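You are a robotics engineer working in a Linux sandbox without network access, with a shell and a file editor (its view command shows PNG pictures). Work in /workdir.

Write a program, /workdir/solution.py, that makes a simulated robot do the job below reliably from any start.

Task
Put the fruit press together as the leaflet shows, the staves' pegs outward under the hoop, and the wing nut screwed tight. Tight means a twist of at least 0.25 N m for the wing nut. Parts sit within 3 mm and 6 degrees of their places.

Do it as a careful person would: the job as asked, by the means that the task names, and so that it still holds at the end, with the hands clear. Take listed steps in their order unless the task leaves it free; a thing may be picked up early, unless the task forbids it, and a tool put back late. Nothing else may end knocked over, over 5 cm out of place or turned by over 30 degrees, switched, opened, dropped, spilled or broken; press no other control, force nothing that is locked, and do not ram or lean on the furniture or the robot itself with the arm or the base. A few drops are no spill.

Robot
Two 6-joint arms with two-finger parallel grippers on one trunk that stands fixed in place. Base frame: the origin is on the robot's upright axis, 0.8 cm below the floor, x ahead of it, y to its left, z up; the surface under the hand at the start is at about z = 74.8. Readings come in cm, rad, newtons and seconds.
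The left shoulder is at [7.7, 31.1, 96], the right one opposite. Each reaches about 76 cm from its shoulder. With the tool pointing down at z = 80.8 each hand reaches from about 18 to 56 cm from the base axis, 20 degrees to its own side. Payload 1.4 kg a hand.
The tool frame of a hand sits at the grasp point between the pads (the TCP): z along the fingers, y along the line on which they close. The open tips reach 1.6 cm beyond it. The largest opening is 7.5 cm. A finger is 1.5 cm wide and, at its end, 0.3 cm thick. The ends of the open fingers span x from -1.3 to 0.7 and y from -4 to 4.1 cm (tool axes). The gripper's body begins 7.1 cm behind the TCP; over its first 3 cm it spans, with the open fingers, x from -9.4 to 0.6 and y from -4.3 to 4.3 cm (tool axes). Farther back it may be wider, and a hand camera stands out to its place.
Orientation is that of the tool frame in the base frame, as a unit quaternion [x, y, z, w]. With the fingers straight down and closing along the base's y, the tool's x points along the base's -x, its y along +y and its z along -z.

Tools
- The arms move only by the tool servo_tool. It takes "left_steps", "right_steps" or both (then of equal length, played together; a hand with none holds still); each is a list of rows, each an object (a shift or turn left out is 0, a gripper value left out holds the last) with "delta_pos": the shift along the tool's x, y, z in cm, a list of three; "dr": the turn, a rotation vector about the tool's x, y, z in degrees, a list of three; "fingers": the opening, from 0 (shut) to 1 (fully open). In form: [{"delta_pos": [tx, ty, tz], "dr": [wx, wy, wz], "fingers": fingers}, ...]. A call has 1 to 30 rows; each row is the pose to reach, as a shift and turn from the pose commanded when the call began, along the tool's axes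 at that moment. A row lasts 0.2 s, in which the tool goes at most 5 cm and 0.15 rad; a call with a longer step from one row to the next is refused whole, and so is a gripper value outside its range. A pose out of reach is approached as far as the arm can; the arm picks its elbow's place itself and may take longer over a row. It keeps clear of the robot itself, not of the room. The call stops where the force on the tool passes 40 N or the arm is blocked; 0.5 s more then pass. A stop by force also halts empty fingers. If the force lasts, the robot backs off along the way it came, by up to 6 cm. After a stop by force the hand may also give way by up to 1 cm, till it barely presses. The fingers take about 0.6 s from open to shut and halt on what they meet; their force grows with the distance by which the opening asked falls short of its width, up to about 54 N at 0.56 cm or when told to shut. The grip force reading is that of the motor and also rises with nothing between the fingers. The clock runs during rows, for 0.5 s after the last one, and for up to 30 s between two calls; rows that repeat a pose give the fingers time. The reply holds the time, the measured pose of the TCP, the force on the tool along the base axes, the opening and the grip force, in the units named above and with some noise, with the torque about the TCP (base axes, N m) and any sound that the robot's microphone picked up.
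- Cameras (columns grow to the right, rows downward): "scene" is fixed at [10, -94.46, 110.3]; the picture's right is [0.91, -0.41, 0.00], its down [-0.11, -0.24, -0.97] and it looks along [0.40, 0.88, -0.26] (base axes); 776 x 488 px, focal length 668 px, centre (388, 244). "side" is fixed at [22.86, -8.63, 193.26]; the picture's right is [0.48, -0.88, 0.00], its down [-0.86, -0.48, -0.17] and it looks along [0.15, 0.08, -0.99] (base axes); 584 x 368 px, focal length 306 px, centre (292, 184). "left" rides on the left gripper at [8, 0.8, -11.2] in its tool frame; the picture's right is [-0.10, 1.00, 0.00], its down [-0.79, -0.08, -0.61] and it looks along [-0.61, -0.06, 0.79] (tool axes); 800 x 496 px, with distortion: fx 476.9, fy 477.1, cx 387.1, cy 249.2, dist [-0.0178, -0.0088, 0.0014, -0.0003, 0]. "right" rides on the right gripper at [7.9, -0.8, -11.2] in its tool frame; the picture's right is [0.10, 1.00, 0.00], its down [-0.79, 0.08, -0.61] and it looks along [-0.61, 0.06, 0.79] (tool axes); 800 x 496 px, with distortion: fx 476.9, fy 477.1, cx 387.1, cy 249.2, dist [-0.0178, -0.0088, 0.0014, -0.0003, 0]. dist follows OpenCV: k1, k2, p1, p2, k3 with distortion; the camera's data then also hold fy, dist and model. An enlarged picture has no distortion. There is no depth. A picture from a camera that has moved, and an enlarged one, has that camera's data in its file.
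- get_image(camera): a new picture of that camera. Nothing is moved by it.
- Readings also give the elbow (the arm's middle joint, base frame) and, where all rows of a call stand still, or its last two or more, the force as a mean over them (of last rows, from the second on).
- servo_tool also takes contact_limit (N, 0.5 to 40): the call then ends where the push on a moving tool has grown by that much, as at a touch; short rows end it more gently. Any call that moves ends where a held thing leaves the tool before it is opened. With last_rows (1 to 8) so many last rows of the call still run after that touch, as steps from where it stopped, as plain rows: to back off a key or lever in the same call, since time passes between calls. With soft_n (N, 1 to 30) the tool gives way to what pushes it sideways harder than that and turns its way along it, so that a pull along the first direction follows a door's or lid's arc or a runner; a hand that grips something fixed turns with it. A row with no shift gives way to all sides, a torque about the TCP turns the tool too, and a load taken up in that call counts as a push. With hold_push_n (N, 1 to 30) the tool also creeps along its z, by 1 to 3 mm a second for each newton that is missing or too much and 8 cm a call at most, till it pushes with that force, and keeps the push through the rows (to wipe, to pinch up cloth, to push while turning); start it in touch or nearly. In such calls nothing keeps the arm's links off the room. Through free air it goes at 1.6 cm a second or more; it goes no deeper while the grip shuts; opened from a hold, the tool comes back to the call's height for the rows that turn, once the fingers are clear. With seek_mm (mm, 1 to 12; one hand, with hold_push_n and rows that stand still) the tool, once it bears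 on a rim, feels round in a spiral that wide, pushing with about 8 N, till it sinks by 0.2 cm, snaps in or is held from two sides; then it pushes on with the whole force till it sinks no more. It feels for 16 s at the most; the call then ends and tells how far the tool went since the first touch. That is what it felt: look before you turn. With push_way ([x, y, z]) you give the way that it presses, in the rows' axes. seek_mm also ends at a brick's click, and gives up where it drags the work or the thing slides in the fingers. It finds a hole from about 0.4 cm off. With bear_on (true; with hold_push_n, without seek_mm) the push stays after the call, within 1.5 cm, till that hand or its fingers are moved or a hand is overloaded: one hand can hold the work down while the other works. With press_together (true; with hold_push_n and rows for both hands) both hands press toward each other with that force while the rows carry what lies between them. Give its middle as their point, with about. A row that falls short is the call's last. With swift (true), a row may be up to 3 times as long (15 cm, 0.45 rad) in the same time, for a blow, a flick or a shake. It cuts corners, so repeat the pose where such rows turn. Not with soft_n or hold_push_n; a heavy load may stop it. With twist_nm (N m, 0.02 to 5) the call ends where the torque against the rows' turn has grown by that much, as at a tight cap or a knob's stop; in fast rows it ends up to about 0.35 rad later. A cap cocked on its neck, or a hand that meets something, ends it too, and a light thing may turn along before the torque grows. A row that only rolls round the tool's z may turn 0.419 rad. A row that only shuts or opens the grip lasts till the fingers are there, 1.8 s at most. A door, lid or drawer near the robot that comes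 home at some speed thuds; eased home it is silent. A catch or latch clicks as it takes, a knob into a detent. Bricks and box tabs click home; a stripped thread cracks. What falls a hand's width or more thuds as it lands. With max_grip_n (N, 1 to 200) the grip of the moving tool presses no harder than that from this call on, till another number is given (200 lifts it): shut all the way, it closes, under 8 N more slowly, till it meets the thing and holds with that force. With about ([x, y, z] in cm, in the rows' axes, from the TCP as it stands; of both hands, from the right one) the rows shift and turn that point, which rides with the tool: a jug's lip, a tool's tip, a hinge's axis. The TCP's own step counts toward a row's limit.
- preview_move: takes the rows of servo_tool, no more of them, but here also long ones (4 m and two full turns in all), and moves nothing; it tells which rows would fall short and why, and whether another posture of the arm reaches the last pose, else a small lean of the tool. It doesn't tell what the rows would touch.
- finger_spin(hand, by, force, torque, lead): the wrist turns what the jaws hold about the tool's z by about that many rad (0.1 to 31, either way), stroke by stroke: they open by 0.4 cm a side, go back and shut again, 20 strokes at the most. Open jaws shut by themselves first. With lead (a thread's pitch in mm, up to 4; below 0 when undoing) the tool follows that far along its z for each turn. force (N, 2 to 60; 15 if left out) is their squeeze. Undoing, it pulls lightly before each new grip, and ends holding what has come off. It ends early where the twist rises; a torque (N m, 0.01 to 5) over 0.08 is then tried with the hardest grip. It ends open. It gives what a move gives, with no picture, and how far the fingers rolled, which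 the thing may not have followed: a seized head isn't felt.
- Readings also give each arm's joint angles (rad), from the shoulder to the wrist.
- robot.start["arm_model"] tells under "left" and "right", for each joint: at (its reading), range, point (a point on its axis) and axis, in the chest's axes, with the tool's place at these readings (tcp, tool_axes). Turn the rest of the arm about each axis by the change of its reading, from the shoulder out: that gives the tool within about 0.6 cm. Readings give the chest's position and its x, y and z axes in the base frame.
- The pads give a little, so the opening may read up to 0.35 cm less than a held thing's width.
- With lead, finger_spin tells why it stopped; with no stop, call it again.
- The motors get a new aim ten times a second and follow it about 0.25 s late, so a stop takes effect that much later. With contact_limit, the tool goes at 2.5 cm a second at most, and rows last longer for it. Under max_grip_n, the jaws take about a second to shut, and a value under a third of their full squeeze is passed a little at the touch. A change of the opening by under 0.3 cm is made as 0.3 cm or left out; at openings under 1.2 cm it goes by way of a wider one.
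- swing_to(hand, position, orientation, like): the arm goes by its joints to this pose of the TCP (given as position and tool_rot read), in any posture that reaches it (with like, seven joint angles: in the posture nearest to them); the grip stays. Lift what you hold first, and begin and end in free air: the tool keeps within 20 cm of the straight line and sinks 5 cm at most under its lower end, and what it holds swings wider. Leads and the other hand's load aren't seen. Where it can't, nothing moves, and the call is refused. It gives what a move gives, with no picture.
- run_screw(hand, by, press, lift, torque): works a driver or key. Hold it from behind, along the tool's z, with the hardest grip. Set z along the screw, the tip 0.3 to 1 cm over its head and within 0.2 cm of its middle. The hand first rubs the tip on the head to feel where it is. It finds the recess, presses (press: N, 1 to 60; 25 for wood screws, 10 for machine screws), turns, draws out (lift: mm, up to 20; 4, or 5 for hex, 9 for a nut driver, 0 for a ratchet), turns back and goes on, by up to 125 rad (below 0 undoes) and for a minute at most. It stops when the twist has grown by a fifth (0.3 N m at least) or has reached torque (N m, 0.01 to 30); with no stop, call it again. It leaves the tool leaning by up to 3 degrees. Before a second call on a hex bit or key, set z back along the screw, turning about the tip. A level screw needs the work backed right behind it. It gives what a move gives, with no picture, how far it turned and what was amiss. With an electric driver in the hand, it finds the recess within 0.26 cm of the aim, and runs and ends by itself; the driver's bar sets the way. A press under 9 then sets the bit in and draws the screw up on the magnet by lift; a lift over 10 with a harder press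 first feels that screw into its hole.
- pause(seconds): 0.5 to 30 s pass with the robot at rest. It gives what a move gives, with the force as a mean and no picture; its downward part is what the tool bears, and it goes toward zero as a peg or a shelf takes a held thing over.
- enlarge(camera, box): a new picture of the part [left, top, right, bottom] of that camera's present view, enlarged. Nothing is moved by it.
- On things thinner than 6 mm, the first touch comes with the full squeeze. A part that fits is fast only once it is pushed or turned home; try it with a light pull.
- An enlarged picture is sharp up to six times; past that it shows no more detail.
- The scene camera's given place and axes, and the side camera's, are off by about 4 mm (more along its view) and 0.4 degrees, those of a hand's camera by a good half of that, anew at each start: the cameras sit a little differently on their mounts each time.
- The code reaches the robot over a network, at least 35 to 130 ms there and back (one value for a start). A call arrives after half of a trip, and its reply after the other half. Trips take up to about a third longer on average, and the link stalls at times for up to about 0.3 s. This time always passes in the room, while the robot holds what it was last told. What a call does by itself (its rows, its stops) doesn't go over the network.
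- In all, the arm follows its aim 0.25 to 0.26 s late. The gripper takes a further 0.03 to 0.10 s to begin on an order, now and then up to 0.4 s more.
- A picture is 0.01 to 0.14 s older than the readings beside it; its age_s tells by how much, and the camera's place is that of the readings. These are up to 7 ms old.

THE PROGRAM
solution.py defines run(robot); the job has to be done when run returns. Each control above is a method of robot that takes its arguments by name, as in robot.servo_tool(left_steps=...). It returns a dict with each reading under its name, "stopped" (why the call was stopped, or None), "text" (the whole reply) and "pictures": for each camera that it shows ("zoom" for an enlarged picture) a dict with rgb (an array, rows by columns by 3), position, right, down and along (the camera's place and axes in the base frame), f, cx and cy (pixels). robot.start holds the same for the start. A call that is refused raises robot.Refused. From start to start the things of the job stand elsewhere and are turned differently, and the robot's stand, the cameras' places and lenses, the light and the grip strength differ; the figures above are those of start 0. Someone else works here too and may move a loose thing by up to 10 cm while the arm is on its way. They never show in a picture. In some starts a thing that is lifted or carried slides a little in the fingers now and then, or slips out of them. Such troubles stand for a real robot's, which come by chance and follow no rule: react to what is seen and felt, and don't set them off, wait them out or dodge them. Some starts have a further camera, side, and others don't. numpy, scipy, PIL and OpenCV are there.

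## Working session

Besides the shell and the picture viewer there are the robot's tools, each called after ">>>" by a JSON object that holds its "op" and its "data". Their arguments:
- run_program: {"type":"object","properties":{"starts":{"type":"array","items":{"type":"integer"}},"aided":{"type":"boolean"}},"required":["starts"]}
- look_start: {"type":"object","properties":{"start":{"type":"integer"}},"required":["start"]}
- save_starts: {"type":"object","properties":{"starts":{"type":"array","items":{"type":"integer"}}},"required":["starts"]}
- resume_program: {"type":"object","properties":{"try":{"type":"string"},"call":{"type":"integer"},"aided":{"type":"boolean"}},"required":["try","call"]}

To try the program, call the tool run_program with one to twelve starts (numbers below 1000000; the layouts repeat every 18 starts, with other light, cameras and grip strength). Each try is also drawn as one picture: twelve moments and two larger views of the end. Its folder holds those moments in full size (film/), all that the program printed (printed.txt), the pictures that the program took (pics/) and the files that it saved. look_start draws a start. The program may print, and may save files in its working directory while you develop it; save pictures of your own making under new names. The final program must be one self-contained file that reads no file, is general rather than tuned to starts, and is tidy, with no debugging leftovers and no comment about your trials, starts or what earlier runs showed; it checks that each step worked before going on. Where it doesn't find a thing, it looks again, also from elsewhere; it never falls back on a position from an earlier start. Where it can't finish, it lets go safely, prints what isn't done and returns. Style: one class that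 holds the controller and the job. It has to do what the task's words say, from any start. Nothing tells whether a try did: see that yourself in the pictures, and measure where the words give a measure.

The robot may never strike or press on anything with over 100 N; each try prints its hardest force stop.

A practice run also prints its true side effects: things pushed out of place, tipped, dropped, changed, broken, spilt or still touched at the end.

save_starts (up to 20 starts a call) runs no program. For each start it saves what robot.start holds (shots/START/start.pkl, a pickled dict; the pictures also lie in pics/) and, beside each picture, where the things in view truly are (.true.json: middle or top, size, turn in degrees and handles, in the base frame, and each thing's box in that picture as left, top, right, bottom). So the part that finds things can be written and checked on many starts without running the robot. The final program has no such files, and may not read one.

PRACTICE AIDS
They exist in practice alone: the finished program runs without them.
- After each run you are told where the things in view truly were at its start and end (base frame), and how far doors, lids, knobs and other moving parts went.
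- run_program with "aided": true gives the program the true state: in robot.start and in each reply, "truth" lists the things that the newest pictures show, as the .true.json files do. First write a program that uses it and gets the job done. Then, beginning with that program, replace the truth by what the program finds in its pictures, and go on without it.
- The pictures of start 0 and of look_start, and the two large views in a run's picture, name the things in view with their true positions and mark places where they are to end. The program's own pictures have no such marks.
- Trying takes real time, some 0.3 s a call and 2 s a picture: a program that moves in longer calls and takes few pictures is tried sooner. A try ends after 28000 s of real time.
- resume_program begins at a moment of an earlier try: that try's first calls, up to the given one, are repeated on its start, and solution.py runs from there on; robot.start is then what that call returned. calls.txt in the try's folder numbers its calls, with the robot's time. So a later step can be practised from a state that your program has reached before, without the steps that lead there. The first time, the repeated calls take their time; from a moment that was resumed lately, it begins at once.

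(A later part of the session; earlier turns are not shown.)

```bash
cd /workdir && cat src/a_head* src/b_mesh* src/c_parts*
```

```text
"""Assembles the fruit press as its leaflet shows.

Lengths are in cm and angles in rad. Poses are 4 x 4 matrices in the base frame, lifted so that
the table top is at z = 0. The parts are known by their shapes, whose edges are fitted to the
pictures; one Kalman filter keeps track of the parts, the cameras and the errors of the arms.
"""
import itertools
from types import SimpleNamespace

import cv2
import numpy as np
from scipy import ndimage
from scipy.spatial import ConvexHull
from scipy.spatial.transform import Rotation

X, Y, UP = np.eye(3)
DEG = np.pi / 180


# ---------------------------------------------------------------- poses

def length(vectors):
    return np.sqrt(np.einsum("...i,...i", vectors, vectors))


def unit(vectors):
    vectors = np.asarray(vectors, float)
    return vectors / (length(vectors)[..., None] + 1e-12)


def crossing(vector):
    """The matrix that takes the cross product with a vector."""
    x, y, z = vector
    return np.array([[0, -z, y], [z, 0, -x], [-y, x, 0]])


def rot(vector):
    return cv2.Rodrigues(np.array(vector, float))[0]


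def rotvec(matrix):
    return Rotation.from_matrix(matrix).as_rotvec()


def pose(position=(0, 0, 0), rotation=np.eye(3)):
    result = np.eye(4)
    result[:3, :3], result[:3, 3] = rotation, position
    return result


def turn(angle, axis=UP):
    return pose(rotation=rot(np.multiply(axis, angle)))


def facing(position, z, y):
    """The pose with this z axis whose y axis is nearest to y."""
    x = unit(np.cross(y, z))
    return pose(position, np.c_[x, np.cross(unit(z), x), unit(z)])


def inverse(frame):
    return np.linalg.inv(frame)


def apply(frame, points):
    return np.asarray(points, float) @ frame[:3, :3].T + frame[:3, 3]


def raised(frame, height):
    return pose(UP * height) @ frame


def nudged(frame, step):
    """The frame shifted by step[:3] and turned about its own origin by step[3:]."""
    return pose(frame[:3, 3] + step[:3], rot(step[3:]) @ frame[:3, :3])


def difference(frame, origin):
    """The step that nudges origin onto frame."""
    return np.r_[frame[:3, 3] - origin[:3, 3], rotvec(frame[:3, :3] @ origin[:3, :3].T)]


def lever(offset):
    """Turns the step of a frame into that of a point which rides on it at this offset."""
    result = np.eye(6)
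    result[:3, 3:] = -crossing(offset)
    return result


def apart(first, second):
    """Distance and angle between poses."""
    cosine = ((first[..., :3, :3] * second[..., :3, :3]).sum((-1, -2)) - 1) / 2
    return length(first[..., :3, 3] - second[..., :3, 3]), np.arccos(np.clip(cosine, -1, 1))


def heading(vector):
    return np.arctan2(vector[1], vector[0])


def circle(count):
    return np.arange(count) * 2 * np.pi / count


def level(angle):
    return np.array([np.cos(angle), np.sin(angle), 0])


def spread_out(points, gap):
    """Indices of some of the points, such that none is farther than gap from a chosen one."""
    chosen, distances = [], np.full(len(points), np.inf)
    while distances.max() > gap:
        chosen.append(distances.argmax())
        distances = np.minimum(distances, length(points - points[chosen[-1]]))
    return np.array(chosen)


# ---------------------------------------------------------------- shapes

TABLE, RED, STEEL, MIRROR, BAND, PEG, OAK, BEECH, DARKWOOD, BLACK, PAPER = range(11)


def loft(rings, stuff, closed=False, top=None):
    """A solid through a row of outlines: its corners, faces and the faces' materials."""
    rings = np.asarray(rings, float)
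    count, size = rings.shape[:2]
    index = np.arange(count * size).reshape(count, size)
    faces = [[index[i, j], index[i, (j + 1) % size],
              index[(i + 1) % count, (j + 1) % size], index[(i + 1) % count, j]]
             for i in range(count if closed else count - 1) for j in range(size)]
    if not closed:
        faces += [list(index[0, ::-1]), list(index[-1])]
    corners = rings.reshape(-1, 3)
    if sum(area_vector(corners[face]) @ corners[face[0]] for face in faces) < 0:
        faces = [face[::-1] for face in faces]
    stuffs = [stuff] * (len(faces) - 1) + [stuff if top is None else top]
    return corners, faces, stuffs


def area_vector(outline):
    return np.cross(outline, np.roll(outline, -1, axis=0)).sum(0) / 2


def prism(outline, low, high, stuff, top=None):
    return loft([[(x, y, z) for x, y in outline] for z in (low, high)], stuff, top=top)


def box(xs, ys, zs, stuff, top=None):
    outline = [(xs[0], ys[0]), (xs[1], ys[0]), (xs[1], ys[1]), (xs[0], ys[1])]
    return prism(outline, *zs, stuff, top)


def lathe(profile, sides, stuff, hollow=False):
    angles = np.arange(sides) * 2 * np.pi / sides
    return loft([[(r * np.cos(a), r * np.sin(a), z) for a in angles] for r, z in profile],
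                stuff, closed=hollow)


def placed(frame, solid):
    return (apply(frame, solid[0]),) + solid[1:]


def make_shape(solids, spacing=0.25):
    """Joins solids into a mesh, with points along its edges for the fitting."""
    corners, faces, stuffs = [], [], []
    for points, polygons, materials in solids:
        faces += [np.array(polygon) + len(corners) for polygon in polygons]
        corners += list(points)
        stuffs += materials
    corners = np.array(corners)
    normals = unit([area_vector(corners[face]) for face in faces])
    sides = {}
    for k, face in enumerate(faces):
        for a, b in zip(face, np.roll(face, -1)):
            sides.setdefault((min(a, b), max(a, b)), []).append(k)
    ends, sides = corners[np.array(list(sides))], np.array(list(sides.values()))
    spans = ends[:, 1] - ends[:, 0]
    counts = np.round(np.linalg.norm(spans, axis=1) / spacing).astype(int)
    edge = np.repeat(np.arange(len(ends)), counts)
    along = np.concatenate([(np.arange(n) + 0.5) / max(n, 1) for n in counts])
    return SimpleNamespace(
        corners=corners, faces=faces, normals=normals, stuffs=np.array(stuffs),
        anchors=corners[[face[0] for face in faces]],
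        points=ends[edge, 0] + along[:, None] * spans[edge],
        ends=ends, edge=edge, along=along,  # DEV
        ways=unit(spans)[edge], sides=normals[sides[edge]])


def block(xs, ys, zs, rounding=0, wall=np.inf):
    """An obstacle: a box whose upright edges may be rounded and which may be hollow."""
    spans = np.array([xs, ys, zs], float)
    return np.r_[spans.mean(1), np.ptp(spans, axis=1) / 2, rounding, wall]


def column(radius, zs, wall=np.inf):
    return block((-radius, radius), (-radius, radius), zs, radius, wall)


def distance_to(blocks, points):
    """Signed distance from points to the nearest of some obstacles."""
    nearest = np.inf
    for *box_, rounding, wall in blocks:
        x, y, z = np.moveaxis(np.abs(points - box_[:3]) - box_[3:] + (rounding, rounding, 0), -1, 0)
        flat = corner_distance(x, y) - rounding
        nearest = np.minimum(nearest, corner_distance(np.maximum(flat, -flat - wall), z))
    return nearest


def corner_distance(a, b):
    return np.where((a > 0) & (b > 0), np.sqrt(a * a + b * b), np.maximum(a, b))


# ---------------------------------------------------------------- the things on the table

def both(size):
    return -size, size


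def rectangle(x, y, z):
    return [(x, y, z), (-x, y, z), (-x, -y, z), (x, -y, z)]


def rest_poses(shape, twins):
    """The ways in which a shape can lie on the table, upright first; its origin is its middle."""
    planes, rests = ConvexHull(shape.corners).equations, []
    for plane in sorted(planes, key=lambda plane: (plane[2] > -0.9999, -plane[3])):
        up, height = -plane[:3], -plane[3]
        steady = (planes[:, :3] @ (-up * height) + planes[:, 3]).max() < 1e-6
        if steady and all(rest[2, :3] @ twin[:3, :3] @ up < 0.97 for rest in rests for twin in twins):
            rests.append(raised(inverse(facing((0, 0, 0), up, Y if abs(up[1]) < 0.7 else X)), height))
    return rests


def grips_for(pinches, twins):
    """All ways to hold a part: the tool's pose in its axes, the jaws' gap and a cost."""
    jaws = {}
    for (point, axis, gap, cost), twin, sign in itertools.product(pinches, twins, (-1, 1)):
        frame = twin @ facing(point, X if axis is UP else -UP, sign * axis)
        jaws[tuple(frame[:3, 1::2].round(3).flat)] = frame, gap, cost
    slants = [turn(angle, Y) @ pose(-PAD) for angle in circle(36)]
    tools = np.array([frame @ slant for frame, _, _ in jaws.values() for slant in slants])
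    gaps, costs = (np.repeat([jaw[k] for jaw in jaws.values()], len(slants)) for k in (1, 2))
    return SimpleNamespace(tools=tools, gaps=gaps, costs=costs)


def make_kind(name, stuff, solids, blocks, pinches=(), twins=(), mass=0.0, spacing=0.25):
    """A kind of thing. A pinch is a point, the way that the jaws close, their gap and a cost."""
    shape, twins = make_shape(solids, spacing), np.array([np.eye(4), *twins])
    some = spread_out(shape.points, 3 * spacing)
    return SimpleNamespace(
        name=name, stuff=stuff, shape=shape, blocks=blocks, twins=twins, mass=mass,
        grips=grips_for(pinches, twins[:4]),
        rests=rest_poses(shape, twins) if mass else [np.eye(4)], size=length(shape.corners).max(),
        outline=shape.points[some], outward=unit(shape.sides[some].sum(1)))


PAD = np.array([-0.35, 0, 0.75])
FLIPS = [turn(np.pi, axis) for axis in (X, Y, UP)]
FLOOR, SLOT_TOP, SPINDLE_TOP, PITCH = 3.0, 4.4, 15.0, 0.3
PLATE_MIDDLE = np.array([0, 2.3, 0.95])


def pan_kind():
    solids = [lathe([(9.36, 2.52), (9.6, 4.16), (9.22, 4.16), (9.1, FLOOR)], 64, RED),
              lathe([(0.6, FLOOR), (0.6, 14.82), (0.48, 14.94)], 16, STEEL),
              box(both(4.56), both(0.1), (FLOOR, 3.94), RED),
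              box(both(1.65), (-12.15, -9.3), (2.52, 2.88), RED)]
    solids += [box((k * 1.36, k * 1.65), (-12.15, -9.3), (2.88, 3.91), RED) for k in (-1, 1)]
    corner = [(4.98, 1.92), (6.69, 1.92), (6.69, 2.77), (6.09, 3.37), (4.88, 2.16)]
    socket = [box(xs, both(1.92), (FLOOR, 4.35), MIRROR, STEEL) for xs in ((4.98, 5.31), (6.36, 6.69))]
    socket.append(prism(corner, FLOOR, 4.35, MIRROR, STEEL))
    solids += [placed(turn(angle), solid) for angle in circle(8) for solid in socket]
    blocks = [column(9.6, (0, FLOOR)), column(9.6, (0, 4.2), 0.4), column(7, (0, SLOT_TOP), 2),
              column(0.6, (0, SPINDLE_TOP)), block(both(1.65), (-12.2, -9.4), (2.5, 4))]
    pinches = [(5.5 * UP, level(angle), 1.2, 0) for angle in circle(24)[:12]]
    return make_kind("pan", RED, solids, blocks, pinches, spacing=0.4)


def plate_kind():
    outline = [4.87 * level(angle)[:2] for angle in np.linspace(0.051, np.pi - 0.051, 25)]
    outline += [(-0.74, 0.25), (-0.74, 0.73), (0.74, 0.73), (0.74, 0.25)]
    handle = both(0.67), (1.36, 4.24), (1.37, 3.54)
    solids = [prism(outline, 0.03, 1.37, DARKWOOD), box(*handle, DARKWOOD)]
    blocks = [block(both(x), (0.25, y), (0, 1.4)) for x, y in ((4.8, 2.2), (4, 3.7), (2.6, 4.8))]
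    blocks = np.array(blocks + [block(*handle)]) - np.r_[PLATE_MIDDLE, np.zeros(5)]
    pinches = [((0, 0.6, 1.8), X, 1.4, 0), ((0, 0.5, 1.8), Y, 2.9, 1)]
    return make_kind("half plate", DARKWOOD, [placed(pose(-PLATE_MIDDLE), s) for s in solids],
                     blocks, pinches, mass=0.04)


def beech_kind():
    pinches = [((0, 2.3, 1.3), X, 2.2, 0), ((0, 0, 1.3), X, 2.2, 0), ((0, 0, 1.1), Y, 7, 4),
               ((0.3, 0, 0), UP, 4, 0), ((0.3, 2.3, 0), UP, 4, 0.5)]
    return make_kind("beech block", BEECH, [box(both(1.07), both(3.46), both(1.94), BEECH)],
                     [block(both(1.1), both(3.5), both(2))], pinches, FLIPS, 0.045)


def drilled_kind():
    half = [0.68 * level(angle)[:2] for angle in np.linspace(np.pi / 2, -np.pi / 2, 11)]
    half += [(0, -1.68), (3.97, -1.68), (3.97, 1.68), (0, 1.68)]
    solids = [placed(turn(angle), prism(half, -1.75, 1.75, BEECH)) for angle in circle(2)]
    pinches = [((0, 0, 0.6), Y, 3.4, 0), ((2.8, 0, 0.6), Y, 3.4, 1), ((1.8, 0.5, 0), UP, 3.6, 0)]
    return make_kind("drilled block", BEECH, solids, [block(both(4), both(1.7), both(1.8))],
                     pinches, FLIPS, 0.065)


def stave_kind():
    solids = [loft([rectangle(1.89, 0.5, -4.96), rectangle(1.89, 0.5, 4.37),
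                    rectangle(1.65, 0.29, 4.92)], OAK),
              placed(pose((0, 0, 1.73), rot(X * np.pi / 2)),
                     lathe([(0.33, 0.5), (0.33, 1.32)], 12, PEG))]
    blocks = [block(both(1.9), both(0.5), both(5)), block(both(0.33), (-1.35, 0), (1.4, 2.1))]
    pinches = [((0, 0, 3.5), Y, 1, 0), ((0, 0, 3.5), X, 3.8, 1.5), ((0, 0, 0), X, 3.8, 1.5)]
    return make_kind("stave", OAK, solids, blocks, pinches, mass=0.03)


def hoop_kind():
    lugs = [((k * 6.9, k * 9.57), both(0.68), both(0.76)) for k in (-1, 1)]
    solids = [lathe([(6.68, -0.78), (7.04, -0.78), (7.04, 0.78), (6.68, 0.78)], 64, BAND, True)]
    solids += [box(*lug, BAND, STEEL) for lug in lugs]
    blocks = [column(7.04, both(0.8), 0.36)] + [block(*lug) for lug in lugs]
    pinches = [((8.4, 0, z), Y, 1.4, 2 * z) for z in (0.25, 0.6)]
    pinches += [(6.86 * level(angle) + 0.6 * UP, level(angle), 0.4, 5)
                for angle in np.array([45, 90, 135]) * DEG]
    return make_kind("hoop", BAND, solids, blocks, pinches, FLIPS, 0.2, 0.35)


def disc_kind():
    profile = [(0.64, -0.56), (2.69, -0.56), (2.69, 0.45), (2.59, 0.55), (0.64, 0.55)]
    twins = [turn(angle) @ flip for angle in circle(24) for flip in (np.eye(4), FLIPS[0])]
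    return make_kind("disc", BLACK, [lathe(profile, 36, BLACK, True)], [column(2.7, both(0.6))],
                     [((0, 0, z), Y, 5.4, z) for z in (0.45, 0.75)], twins[1:], 0.19, 0.2)


def nut_kind():
    wing = loft([[(x, -y, low), (x, y, low), (x, y, low + 1.5), (x, -y, low + 1.5)]
                 for x, y, low in ((1.2, 0.59, -0.9), (4.37, 0.43, -0.11))], RED)
    hub = lathe([(0.63, -1.47), (1.41, -1.47), (1.41, 0.7), (1.3, 0.86), (0.63, 0.86)], 24, RED, True)
    blocks = [column(1.4, (-1.5, 0.9)), block(both(4.4), both(0.55), (-0.9, 1.4))]
    pinches = [((0, 0, -0.1), level(np.pi / 2 + angle), 2.8, 3 * abs(angle)) for angle in (0, -0.5, 0.5)]
    return make_kind("wing nut", RED, [hub, wing, placed(FLIPS[2], wing)], blocks,
                     pinches, FLIPS[2:], 0.12, 0.2)


def rack_kind():
    ys, zs = [-5.49, -4.09, -2.91, 2.91, 4.09, 5.49], (0, 1.32)
    xs = [-13] + [6.2 * k + x for k in (-1.5, -0.5, 0.5, 1.5) for x in both(1.98)] + [13]
    solids = [box(both(13), ys[i:i + 2], zs, BEECH) for i in (0, 2, 4)]
    solids += [box(xs[j:j + 2], ys[i:i + 2], zs, BEECH) for i in (1, 3) for j in range(0, 10, 2)]
    solids.append(box(both(12), both(4.5), (0, 0.4), BEECH))
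    return make_kind("rack", BEECH, solids, [block(both(13), both(5.5), (0, 1.4))], spacing=0.6)


def leaflet_kind():
    """The leaflet's board, with its origin in the middle of its lower edge."""
    board = both(21), (0, 30), (-0.4, 0)
    kind = make_kind("leaflet", PAPER, [box(*board, PAPER)], [block(*board[:2], (-20, 0))], spacing=1)
    kind.rests = [raised(turn(60 * DEG, X), 0.4)]
    return kind


PAN, PLATE, BLOCK, DRILLED = pan_kind(), plate_kind(), beech_kind(), drilled_kind()
STAVE, HOOP, DISC, NUT = stave_kind(), hoop_kind(), disc_kind(), nut_kind()
RACK, LEAFLET = rack_kind(), leaflet_kind()
```

```bash
cd /workdir && cat src/d_vision*
```

```text
# ---------------------------------------------------------------- pictures

# Per material: brightness, redness and blueness against the table's (logarithms), and their spread.
LOOKS = np.array([
    [[-0.20, 0.01, -0.01], [0.55, 0.05, 0.06]],
    [[-0.60, 1.18, 0.08], [0.55, 0.28, 0.08]],
    [[0.35, 0.26, 0.10], [0.55, 0.07, 0.08]],
    [[-0.70, 0.80, 0.11], [0.60, 0.40, 0.11]],
    [[-0.30, 0.18, 0.06], [0.70, 0.08, 0.08]],
    [[-0.85, 0.38, 0.02], [0.50, 0.20, 0.22]],
    [[-0.05, 0.54, -0.26], [0.60, 0.09, 0.11]],
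    [[0.40, 0.41, -0.15], [0.65, 0.07, 0.08]],
    [[-0.35, 0.62, 0.02], [0.60, 0.12, 0.07]],
    [[-0.60, 0.25, 0.17], [0.55, 0.06, 0.08]],
    [[0.70, 0.28, 0.12], [0.60, 0.07, 0.08]]], np.float32)
TONE_AXES = np.array([[1 / 3, 1, 0], [1 / 3, -1, -1], [1 / 3, 0, 1]], np.float32)
GUESSES = np.vstack([np.zeros(6), np.random.default_rng(0).normal(size=(700, 6))])


def tones(colours):
    colours = colours.astype(np.float32)
    return (np.log(colours + 14) - 0.3 * np.log(280 - colours)) @ TONE_AXES


def likeness(tone, stuff):
    """How well tones, taken against the table's, suit a material, from 0 to 1."""
    odd = (tone - LOOKS[stuff, 0]) / LOOKS[stuff, 1]
    return np.square(np.square(8 / (8 + np.einsum("...i,...i", odd, odd))))


def table_tone(image):
    """The tone of the green table top in a picture, or None where too little of it shows."""
    tone = tones(image[::4, ::4]).reshape(-1, 3)
    green = -tone[:, 1] - 0.7 * tone[:, 2]
    chosen = (green > max(0.17, 0.6 * np.percentile(green, 97))) & (tone[:, 1] < 0)
    return np.median(tone[chosen], axis=0) if chosen.mean() > 0.04 else None


def camera_pose(picture):
    axes = np.array([picture[key] for key in ("right", "down", "along")], float).T
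    return pose(picture["position"], Rotation.from_matrix(axes).as_matrix())


def make_view(picture):
    """A picture, a little smoothed and without distortion."""
    image = np.ascontiguousarray(picture["rgb"])
    f, centre = picture["f"], np.array([picture["cx"], picture["cy"]]) - 0.5
    if picture.get("dist") is not None:
        lens = np.array([[f, 0, centre[0]], [0, picture.get("fy", f), centre[1]], [0, 0, 1]])
        ideal = np.array([[f, 0, centre[0]], [0, f, centre[1]], [0, 0, 1]])
        maps = cv2.initUndistortRectifyMap(lens, np.array(picture["dist"], float), None, ideal,
                                           image.shape[1::-1], cv2.CV_32FC1)
        image = cv2.remap(image, *maps, cv2.INTER_CUBIC, borderMode=cv2.BORDER_REPLICATE)
    return SimpleNamespace(image=cv2.GaussianBlur(image, (0, 0), 0.7), f=f, centre=centre,
                           size=np.array(image.shape[1::-1]))


def altered(thing, **changes):
    return SimpleNamespace(**{**vars(thing), **changes})


def project(view, points):
    """Pixels and depths of points."""
    local = (points - view.pose[:3, 3]) @ view.pose[:3, :3]
    return view.centre + view.f * local[..., :2] / np.maximum(local[..., 2:], 0.1), local[..., 2]


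def inside(view, pixels, margin=0):
    return ((pixels >= margin) & (pixels <= view.size - 1 - margin)).all(-1)


def pick_pixels(image, pixels):
    columns = np.clip(np.rint(pixels[..., 0]), 0, image.shape[1] - 1).astype(int)
    rows = np.clip(np.rint(pixels[..., 1]), 0, image.shape[0] - 1).astype(int)
    return image[rows, columns]


def on_level(view, pixels, height):
    """Where the rays through pixels meet a level plane."""
    flat = (np.asarray(pixels, float) - view.centre) / view.f
    rays = np.concatenate([flat, np.ones_like(flat[..., :1])], -1) @ view.pose[:3, :3].T
    return view.pose[:3, 3] + rays * (height - view.pose[2, 3]) / np.minimum(rays[..., 2:], -1e-3)


def cropped(view, thing):
    """The part of a view, and of its drawing, around a thing."""
    pixels = project(view, apply(thing.pose, thing.kind.outline))[0]
    low = np.clip(pixels.min(0) - 30, 0, view.size - 10).astype(int)
    high = np.clip(pixels.max(0) + 30, low + 10, view.size).astype(int)
    window, drawing = np.s_[low[1]:high[1], low[0]:high[0]], view.drawing
    return altered(view, image=view.image[window], centre=view.centre - low, size=high - low,
                   drawing=altered(drawing, nearness=drawing.nearness[window],
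                                   face_at=drawing.face_at[window]))


def blank(view):
    return SimpleNamespace(nearness=np.full(view.size[::-1], 1e-3, np.float32), owners=[0],
                           face_at=np.zeros(view.size[::-1], np.int16), stuffs=[TABLE], normals=[UP])


def render(view, things, under):
    """Adds things to a drawing: per pixel the nearness (1 / depth) and face, per face what it is."""
    nearness, face_at = under.nearness.copy(), under.face_at.copy()
    columns, rows = ((np.arange(n) - c).astype(np.float32) for n, c in zip(view.size, view.centre))
    owners, stuffs, normals, first = [under.owners], [under.stuffs], [under.normals], len(under.owners)
    for thing in things:
        shape = thing.kind.shape
        pixels, depths = project(view, apply(thing.pose, shape.corners))
        if depths.max() < 1 or (pixels.max(0) < 0).any() or (pixels.min(0) > view.size).any():
            continue
        frame = inverse(view.pose) @ thing.pose
        outward = shape.normals @ frame[:3, :3].T
        offsets = (outward * apply(frame, shape.anchors)).sum(1)
        for k in np.flatnonzero(offsets < -1e-3):
            outline, depth = pixels[shape.faces[k]], depths[shape.faces[k]].tolist()
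            left, top = np.maximum(outline.min(0), 0).astype(int)
            right, bottom = np.minimum(outline.max(0) + 2, view.size).astype(int)
            if left >= right or top >= bottom or min(depth) < 2:
                continue
            mask = np.zeros((bottom - top, right - left), np.uint8)
            cv2.fillPoly(mask, [np.rint((outline - (left, top)) * 16).astype(np.int32)], 1, shift=4)
            a, b, c = (outward[k] / offsets[k] / (view.f, view.f, 1)).tolist()
            plane = np.clip(a * columns[left:right] + c + b * rows[top:bottom, None],
                            1 / max(depth), 1 / min(depth))
            window = np.s_[top:bottom, left:right]
            front = mask.view(bool) & (plane > nearness[window])
            np.copyto(nearness[window], plane, where=front)
            face_at[window][front] = first + k
        owners.append([id(thing)] * len(shape.faces))
        stuffs.append(shape.stuffs)
        normals.append(shape.normals @ thing.pose[:3, :3].T)
        first += len(shape.faces)
    return SimpleNamespace(nearness=nearness, face_at=face_at, owners=np.concatenate(owners),
                           stuffs=np.concatenate(stuffs), normals=np.concatenate(normals))


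def visible_edges(view, drawing, thing):
    """The edge points of a thing that should show, with the materials on either side."""
    shape = thing.kind.shape
    eye = apply(inverse(thing.pose), view.pose[:3, 3])
    front = np.einsum("nij,nj->ni", shape.sides, eye - shape.points) > 0
    sharp = (shape.sides[:, 0] * shape.sides[:, 1]).sum(1) < 0.6
    chosen = np.flatnonzero((front[:, 0] != front[:, 1]) | (sharp & front.all(1)))
    points = shape.points[chosen]
    pixels, depths = project(view, apply(thing.pose, points))
    run = project(view, apply(thing.pose, points + 0.01 * shape.ways[chosen]))[0] - pixels
    across = unit(run[:, ::-1] * (1, -1))
    keep = inside(view, pixels, 4) & (depths > 2) & (length(run) * depths / view.f > 0.002)
    beside = pixels[:, None] + np.array([-1.6, 1.6, -4, 4])[:, None] * across[:, None]
    faces = pick_pixels(drawing.face_at, beside)
    gaps = 1 / pick_pixels(drawing.nearness, beside) - depths[:, None]
    own = drawing.owners[faces] == id(thing)
    keep &= (gaps[:, :2].max(1) > -0.05 - 2 * depths / view.f) & own[:, :2].any(1)
    keep &= ~(~own & (gaps < -0.6)).any(1)
    stuffs, normals = drawing.stuffs[faces[:, :2]], drawing.normals[faces[:, :2]]
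    keep &= (stuffs[:, 0] != stuffs[:, 1]) | ((normals[:, 0] * normals[:, 1]).sum(1) < 0.85)
    return SimpleNamespace(points=points[keep], across=across[keep], stuffs=stuffs[keep],
                           index=chosen[keep],  # DEV
                           own=own[keep, :2], share=keep.sum() / max(len(keep), 1))


def find_steps(view, edges, pixels, reach):
    """Across each edge point, within reach pixels: where the colour steps, and how aptly."""
    offsets = np.arange(-reach - 3, reach + 4)
    line = pixels[:, None] + offsets[:, None] * edges.across[:, None]
    along = (edges.across[:, ::-1] * (1, -1))[:, None]
    values = sum(cv2.remap(view.image, (line + k * along).astype(np.float32), None, cv2.INTER_LINEAR,
                           borderMode=cv2.BORDER_REPLICATE) / np.float32(3) for k in (-1.5, 0, 1.5))
    tone, slope = tones(values) - view.table, length(values[:, 2:] - values[:, :-2])
    before, here, after = slope[:, 1:-3], slope[:, 2:-2], slope[:, 3:-1]
    contrast = here / (length(values[:, 3:-3]) + 40)
    vague = 0.1 + 0.4 * np.clip(np.abs(tone[..., 0] + 0.05) / 0.6 - 1.1, 0, 1)
    suits = [np.maximum(likeness(tone[:, window], edges.stuffs[:, [side]]) ** 0.6,
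                        vague[:, window] + 0.17 * ~edges.own[:, [side]])
             for side, window in enumerate((np.s_[1:-5], np.s_[5:-1]))]
    worth = contrast ** 2 / (contrast ** 2 + 0.08 ** 2) * np.minimum(suits[0] * suits[1] * 2, 1)
    shift = 0.5 * (after - before) / np.maximum(2 * here - before - after, 1e-3)
    return offsets[3:-3] + np.clip(shift, -0.5, 0.5), worth * ((here >= before) & (here > after))


def fit_edges(view, frame, edges, doubt):
    """Fits the edges of a thing at frame, whose place against the camera has covariance doubt.

    Gives the step that the thing should take, what the picture alone says of it (an information
    matrix and vector), and the share of the edges that were found.
    """
    points = apply(frame, edges.points)
    pixels, depths = project(view, points)
    inward = -((pixels - view.centre) * edges.across).sum(1)
    push = (np.c_[view.f * edges.across, inward] / depths[:, None]) @ view.pose[:3, :3].T
    slopes = np.c_[push, np.cross(points - frame[:3, 3], push)]
    grain = max(1.0, 0.035 * view.f / depths.mean())
    unsure = np.percentile(np.sqrt(((slopes @ doubt) * slopes).sum(1)), 90)
    reach = int(min(2.5 * unsure + 3 * grain + 1, 60))
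    places, worth = find_steps(view, edges, pixels, reach)
    root, trust, step = np.linalg.cholesky(doubt), inverse(doubt), np.zeros(6)
    some, scale = np.arange(0, len(points), len(points) // 200 + 1), 1.2
    while scale * unsure > 1.5 * grain:
        blur = max(grain, scale * unsure / 4)
        field = ndimage.gaussian_filter1d(worth[some], blur, axis=1, mode="constant") * 2.5 * blur
        field = np.pad(field / (field + 0.5), ((0, 0), (1, 1)))
        tries = step + scale * GUESSES @ root.T
        cells = np.clip(tries @ slopes[some].T + reach + 1.5, 0, 2 * reach + 2).astype(int)
        merit = field[np.arange(len(some)), cells].mean(1) - 0.003 * ((tries @ trust) * tries).sum(1)
        step, scale = tries[merit.argmax()], scale * 0.6
    for blur in np.array([2, 1.5, 1.2, 1, 1]) * grain:
        belief = worth * np.exp(-0.5 * ((places - (slopes @ step)[:, None]) / blur) ** 2)
        found = 1.25 * belief.max(1) / (belief.max(1) + 0.25)
        weighted = slopes.T * found / blur ** 2 / max(3, found.sum() / 80)
        information = weighted @ slopes
        pull = weighted @ places[np.arange(len(points)), belief.argmax(1)]
        step = np.linalg.solve(information + trust, pull)
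    plain = np.where(edges.stuffs[:, 0] == edges.stuffs[:, 1], 0.25, 1)
    return SimpleNamespace(step=step, information=information, pull=pull,
                           found=found, miss=places[np.arange(len(points)), belief.argmax(1)], slopes=slopes,  # DEV
                           support=np.average(found, weights=plain), weight=edges.share * plain.mean())


def in_sight(view, points):
    """The pixels of points, and which of them nothing in the view's drawing hides."""
    pixels, depths = project(view, points)
    shown = inside(view, pixels) & (depths > 3)
    shown[shown] = pick_pixels(view.drawing.nearness, pixels[shown]) * depths[shown] < 1
    return pixels, shown


def evidence(view, stuff):
    """At half size: how much a view speaks for a material, not the table or what is drawn."""
    tone = tones(view.image[::2, ::2]) - view.table
    drawn = view.drawing.stuffs[view.drawing.face_at[::2, ::2]]
    suits, known = likeness(tone, stuff), np.maximum(likeness(tone, TABLE), likeness(tone, drawn))
    return (suits - known) / (suits + known + 0.05)


# ---------------------------------------------------------------- searching

CELL = 0.6
CORNER, CELLS = np.array([12, -72, 0.3]), np.array([132, 240, 26])


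def cell_of(points):
    cells = np.clip(np.rint((points - CORNER) / CELL), 0, CELLS - 1).astype(np.int32)
    return tuple(np.moveaxis(cells, -1, 0))


def table_top(views):
    """For each column of cells, how far it is inside the table's edges."""
    points = CORNER + CELL * np.moveaxis(np.indices((*CELLS[:2], 1)), 0, -1)[:, :, 0]
    green = np.zeros(CELLS[:2], bool)
    for view in views:
        pixels, shown = in_sight(view, points)
        green |= shown & (likeness(tones(pick_pixels(view.image, pixels)) - view.table, TABLE) > 0.4)
    patches = ndimage.label(ndimage.binary_opening(green, iterations=6))[0]
    largest = patches == np.bincount(patches.ravel(), patches.ravel() > 0).argmax()
    top = cv2.fillConvexPoly(np.zeros(green.shape, np.uint8), cv2.convexHull(np.argwhere(largest.T)), 1)
    return CELL * (ndimage.distance_transform_edt(top) - ndimage.distance_transform_edt(1 - top))


def volume_of(stuff, views, region, top):
    """How much the views speak for a material in each cell over a region, up to a height."""
    points = CORNER + CELL * np.argwhere(region[..., None] & (np.arange(CELLS[2]) * CELL < top + 1))
    votes, counts = np.zeros((2, len(points)))
    for view in views:
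        pixels, shown = in_sight(view, points)
        if not shown.any():
            continue
        slop = 0.15 * view.f / np.median(length(points[shown][::20] - view.pose[:3, 3]))
        picture = cv2.dilate(evidence(view, stuff), None, iterations=int(slop + 0.5))
        vote = pick_pixels(picture, pixels[shown] / 2)
        votes[shown] += np.minimum(vote, 2 * vote)
        counts += shown
        open_ = votes > -4.5
        points, votes, counts = points[open_], votes[open_], counts[open_]
    volume = np.full(CELLS, -1, np.float32)
    volume[cell_of(points)] = np.maximum(votes / (counts + 0.5), -1)
    return volume


def guesses_for(kind, volume, stances, count):
    """The poses at which a kind suits a volume best. A stance at height nan may be at any."""
    some = spread_out(kind.outline, kind.size / 3.5 if kind.mass else 2)
    outline, outward, found = kind.outline[some], kind.outward[some], []
    good = np.argwhere(volume > max(volume.max() - 0.8, -0.5))
    good = CORNER + CELL * good[np.argsort(-volume[tuple(good.T)])]
    for stance in stances:
        inner, outer = ((outline + k * outward) @ stance[:3, :3].T for k in (-0.3, 1.4))
        seeds = good - inner[np.abs(inner[:, 2] - 1).argmin()]
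        if np.isnan(stance[2, 3]):
            seeds = seeds[:600:2]
        else:
            seeds = seeds[np.abs(seeds[:, 2] - stance[2, 3]) <= CELL / 2][:3000]
            seeds[:, 2] = stance[2, 3]
            inner, outer = (points[np.abs(points[:, 2] + stance[2, 3] - 7) < 8]
                            for points in (inner, outer))
        scores = volume[cell_of(seeds[:, None] + inner[:8])].mean(1)
        seeds = seeds[np.argsort(-scores)[:60 + len(seeds) // 3]]
        scores = volume[cell_of(seeds[:, None] + inner)].mean(1) \
            - 0.6 * volume[cell_of(seeds[:, None] + outer)].mean(1)
        for _ in range(min(count, len(seeds))):
            found.append((scores.max(), pose(seeds[scores.argmax()], stance[:3, :3])))
            scores[length(seeds - seeds[scores.argmax()]) < 1.5] = -9
    guesses = []
    for score, frame in sorted(found, key=lambda pair: -pair[0]):
        if score < 0.1 or len(guesses) == count:
            break
        distance, angle = apart(np.reshape(guesses, (-1, 1, 4, 4)), frame @ kind.twins)
        if (distance[:, 0] < 2).sum() < 3 and not ((distance < 2) & (angle < 0.6)).any():
            guesses.append(frame)
    return guesses


def best_views(thing, views, count):
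    """The views that show most of a thing."""
    def worth(view):
        share = in_sight(view, apply(thing.pose, thing.kind.outline))[1].mean()
        return (share - 0.15) * min(view.f / apart(view.pose, thing.pose)[0], 12)
    return [view for view in sorted(views, key=worth)[:-count - 1:-1] if worth(view) > 0]


def try_out(kind, frame, views, spread):
    """Fits a guess to views. Its merit grows with all that the views confirm of it."""
    guess = SimpleNamespace(kind=kind, pose=frame, merit=-1.0, support=0.0)
    wobble = np.diag([0.2] * 3 + [0.005] * 3) ** 2
    for scale in (1, 0.6, 0.3):
        doubt, results = spread @ spread.T * scale ** 2, [(0, 1e-3)]
        for view in (cropped(view, guess) for view in views):
            drawing = render(view, [guess], view.drawing)
            edges = visible_edges(view, drawing, guess)
            if len(edges.points) > 20:
                fit = fit_edges(view, guess.pose, edges, doubt + wobble)
                gain = doubt @ inverse(np.eye(6) + fit.information @ (doubt + wobble))
                guess.pose = nudged(guess.pose, gain @ fit.pull)
                doubt = doubt - gain @ fit.information @ doubt
                covered = drawing.face_at[::2, ::2] >= len(view.drawing.owners)
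                colour = evidence(view, kind.stuff)[covered].sum() / (covered.sum() + 1)
                results.append((fit.support + 0.3 * min(colour - 0.3, 0), fit.weight))
        supports, weights = np.transpose(results)
        guess.support, guess.merit = np.average(supports, weights=weights), (supports - 0.35) @ weights
        if guess.support < 0.5 - 0.2 * scale:
            break
    return guess


def overlap(thing, other):
    """The share of a thing's outline that lies in another thing."""
    points = apply(inverse(other.pose) @ thing.pose, thing.kind.outline - 0.4 * thing.kind.outward)
    return (distance_to(other.kind.blocks, points) < 0).mean()


def turned_round(rests, size):
    return [turn(angle) @ rest for rest in rests for angle in circle(int(5 * min(size, 18)))]
```

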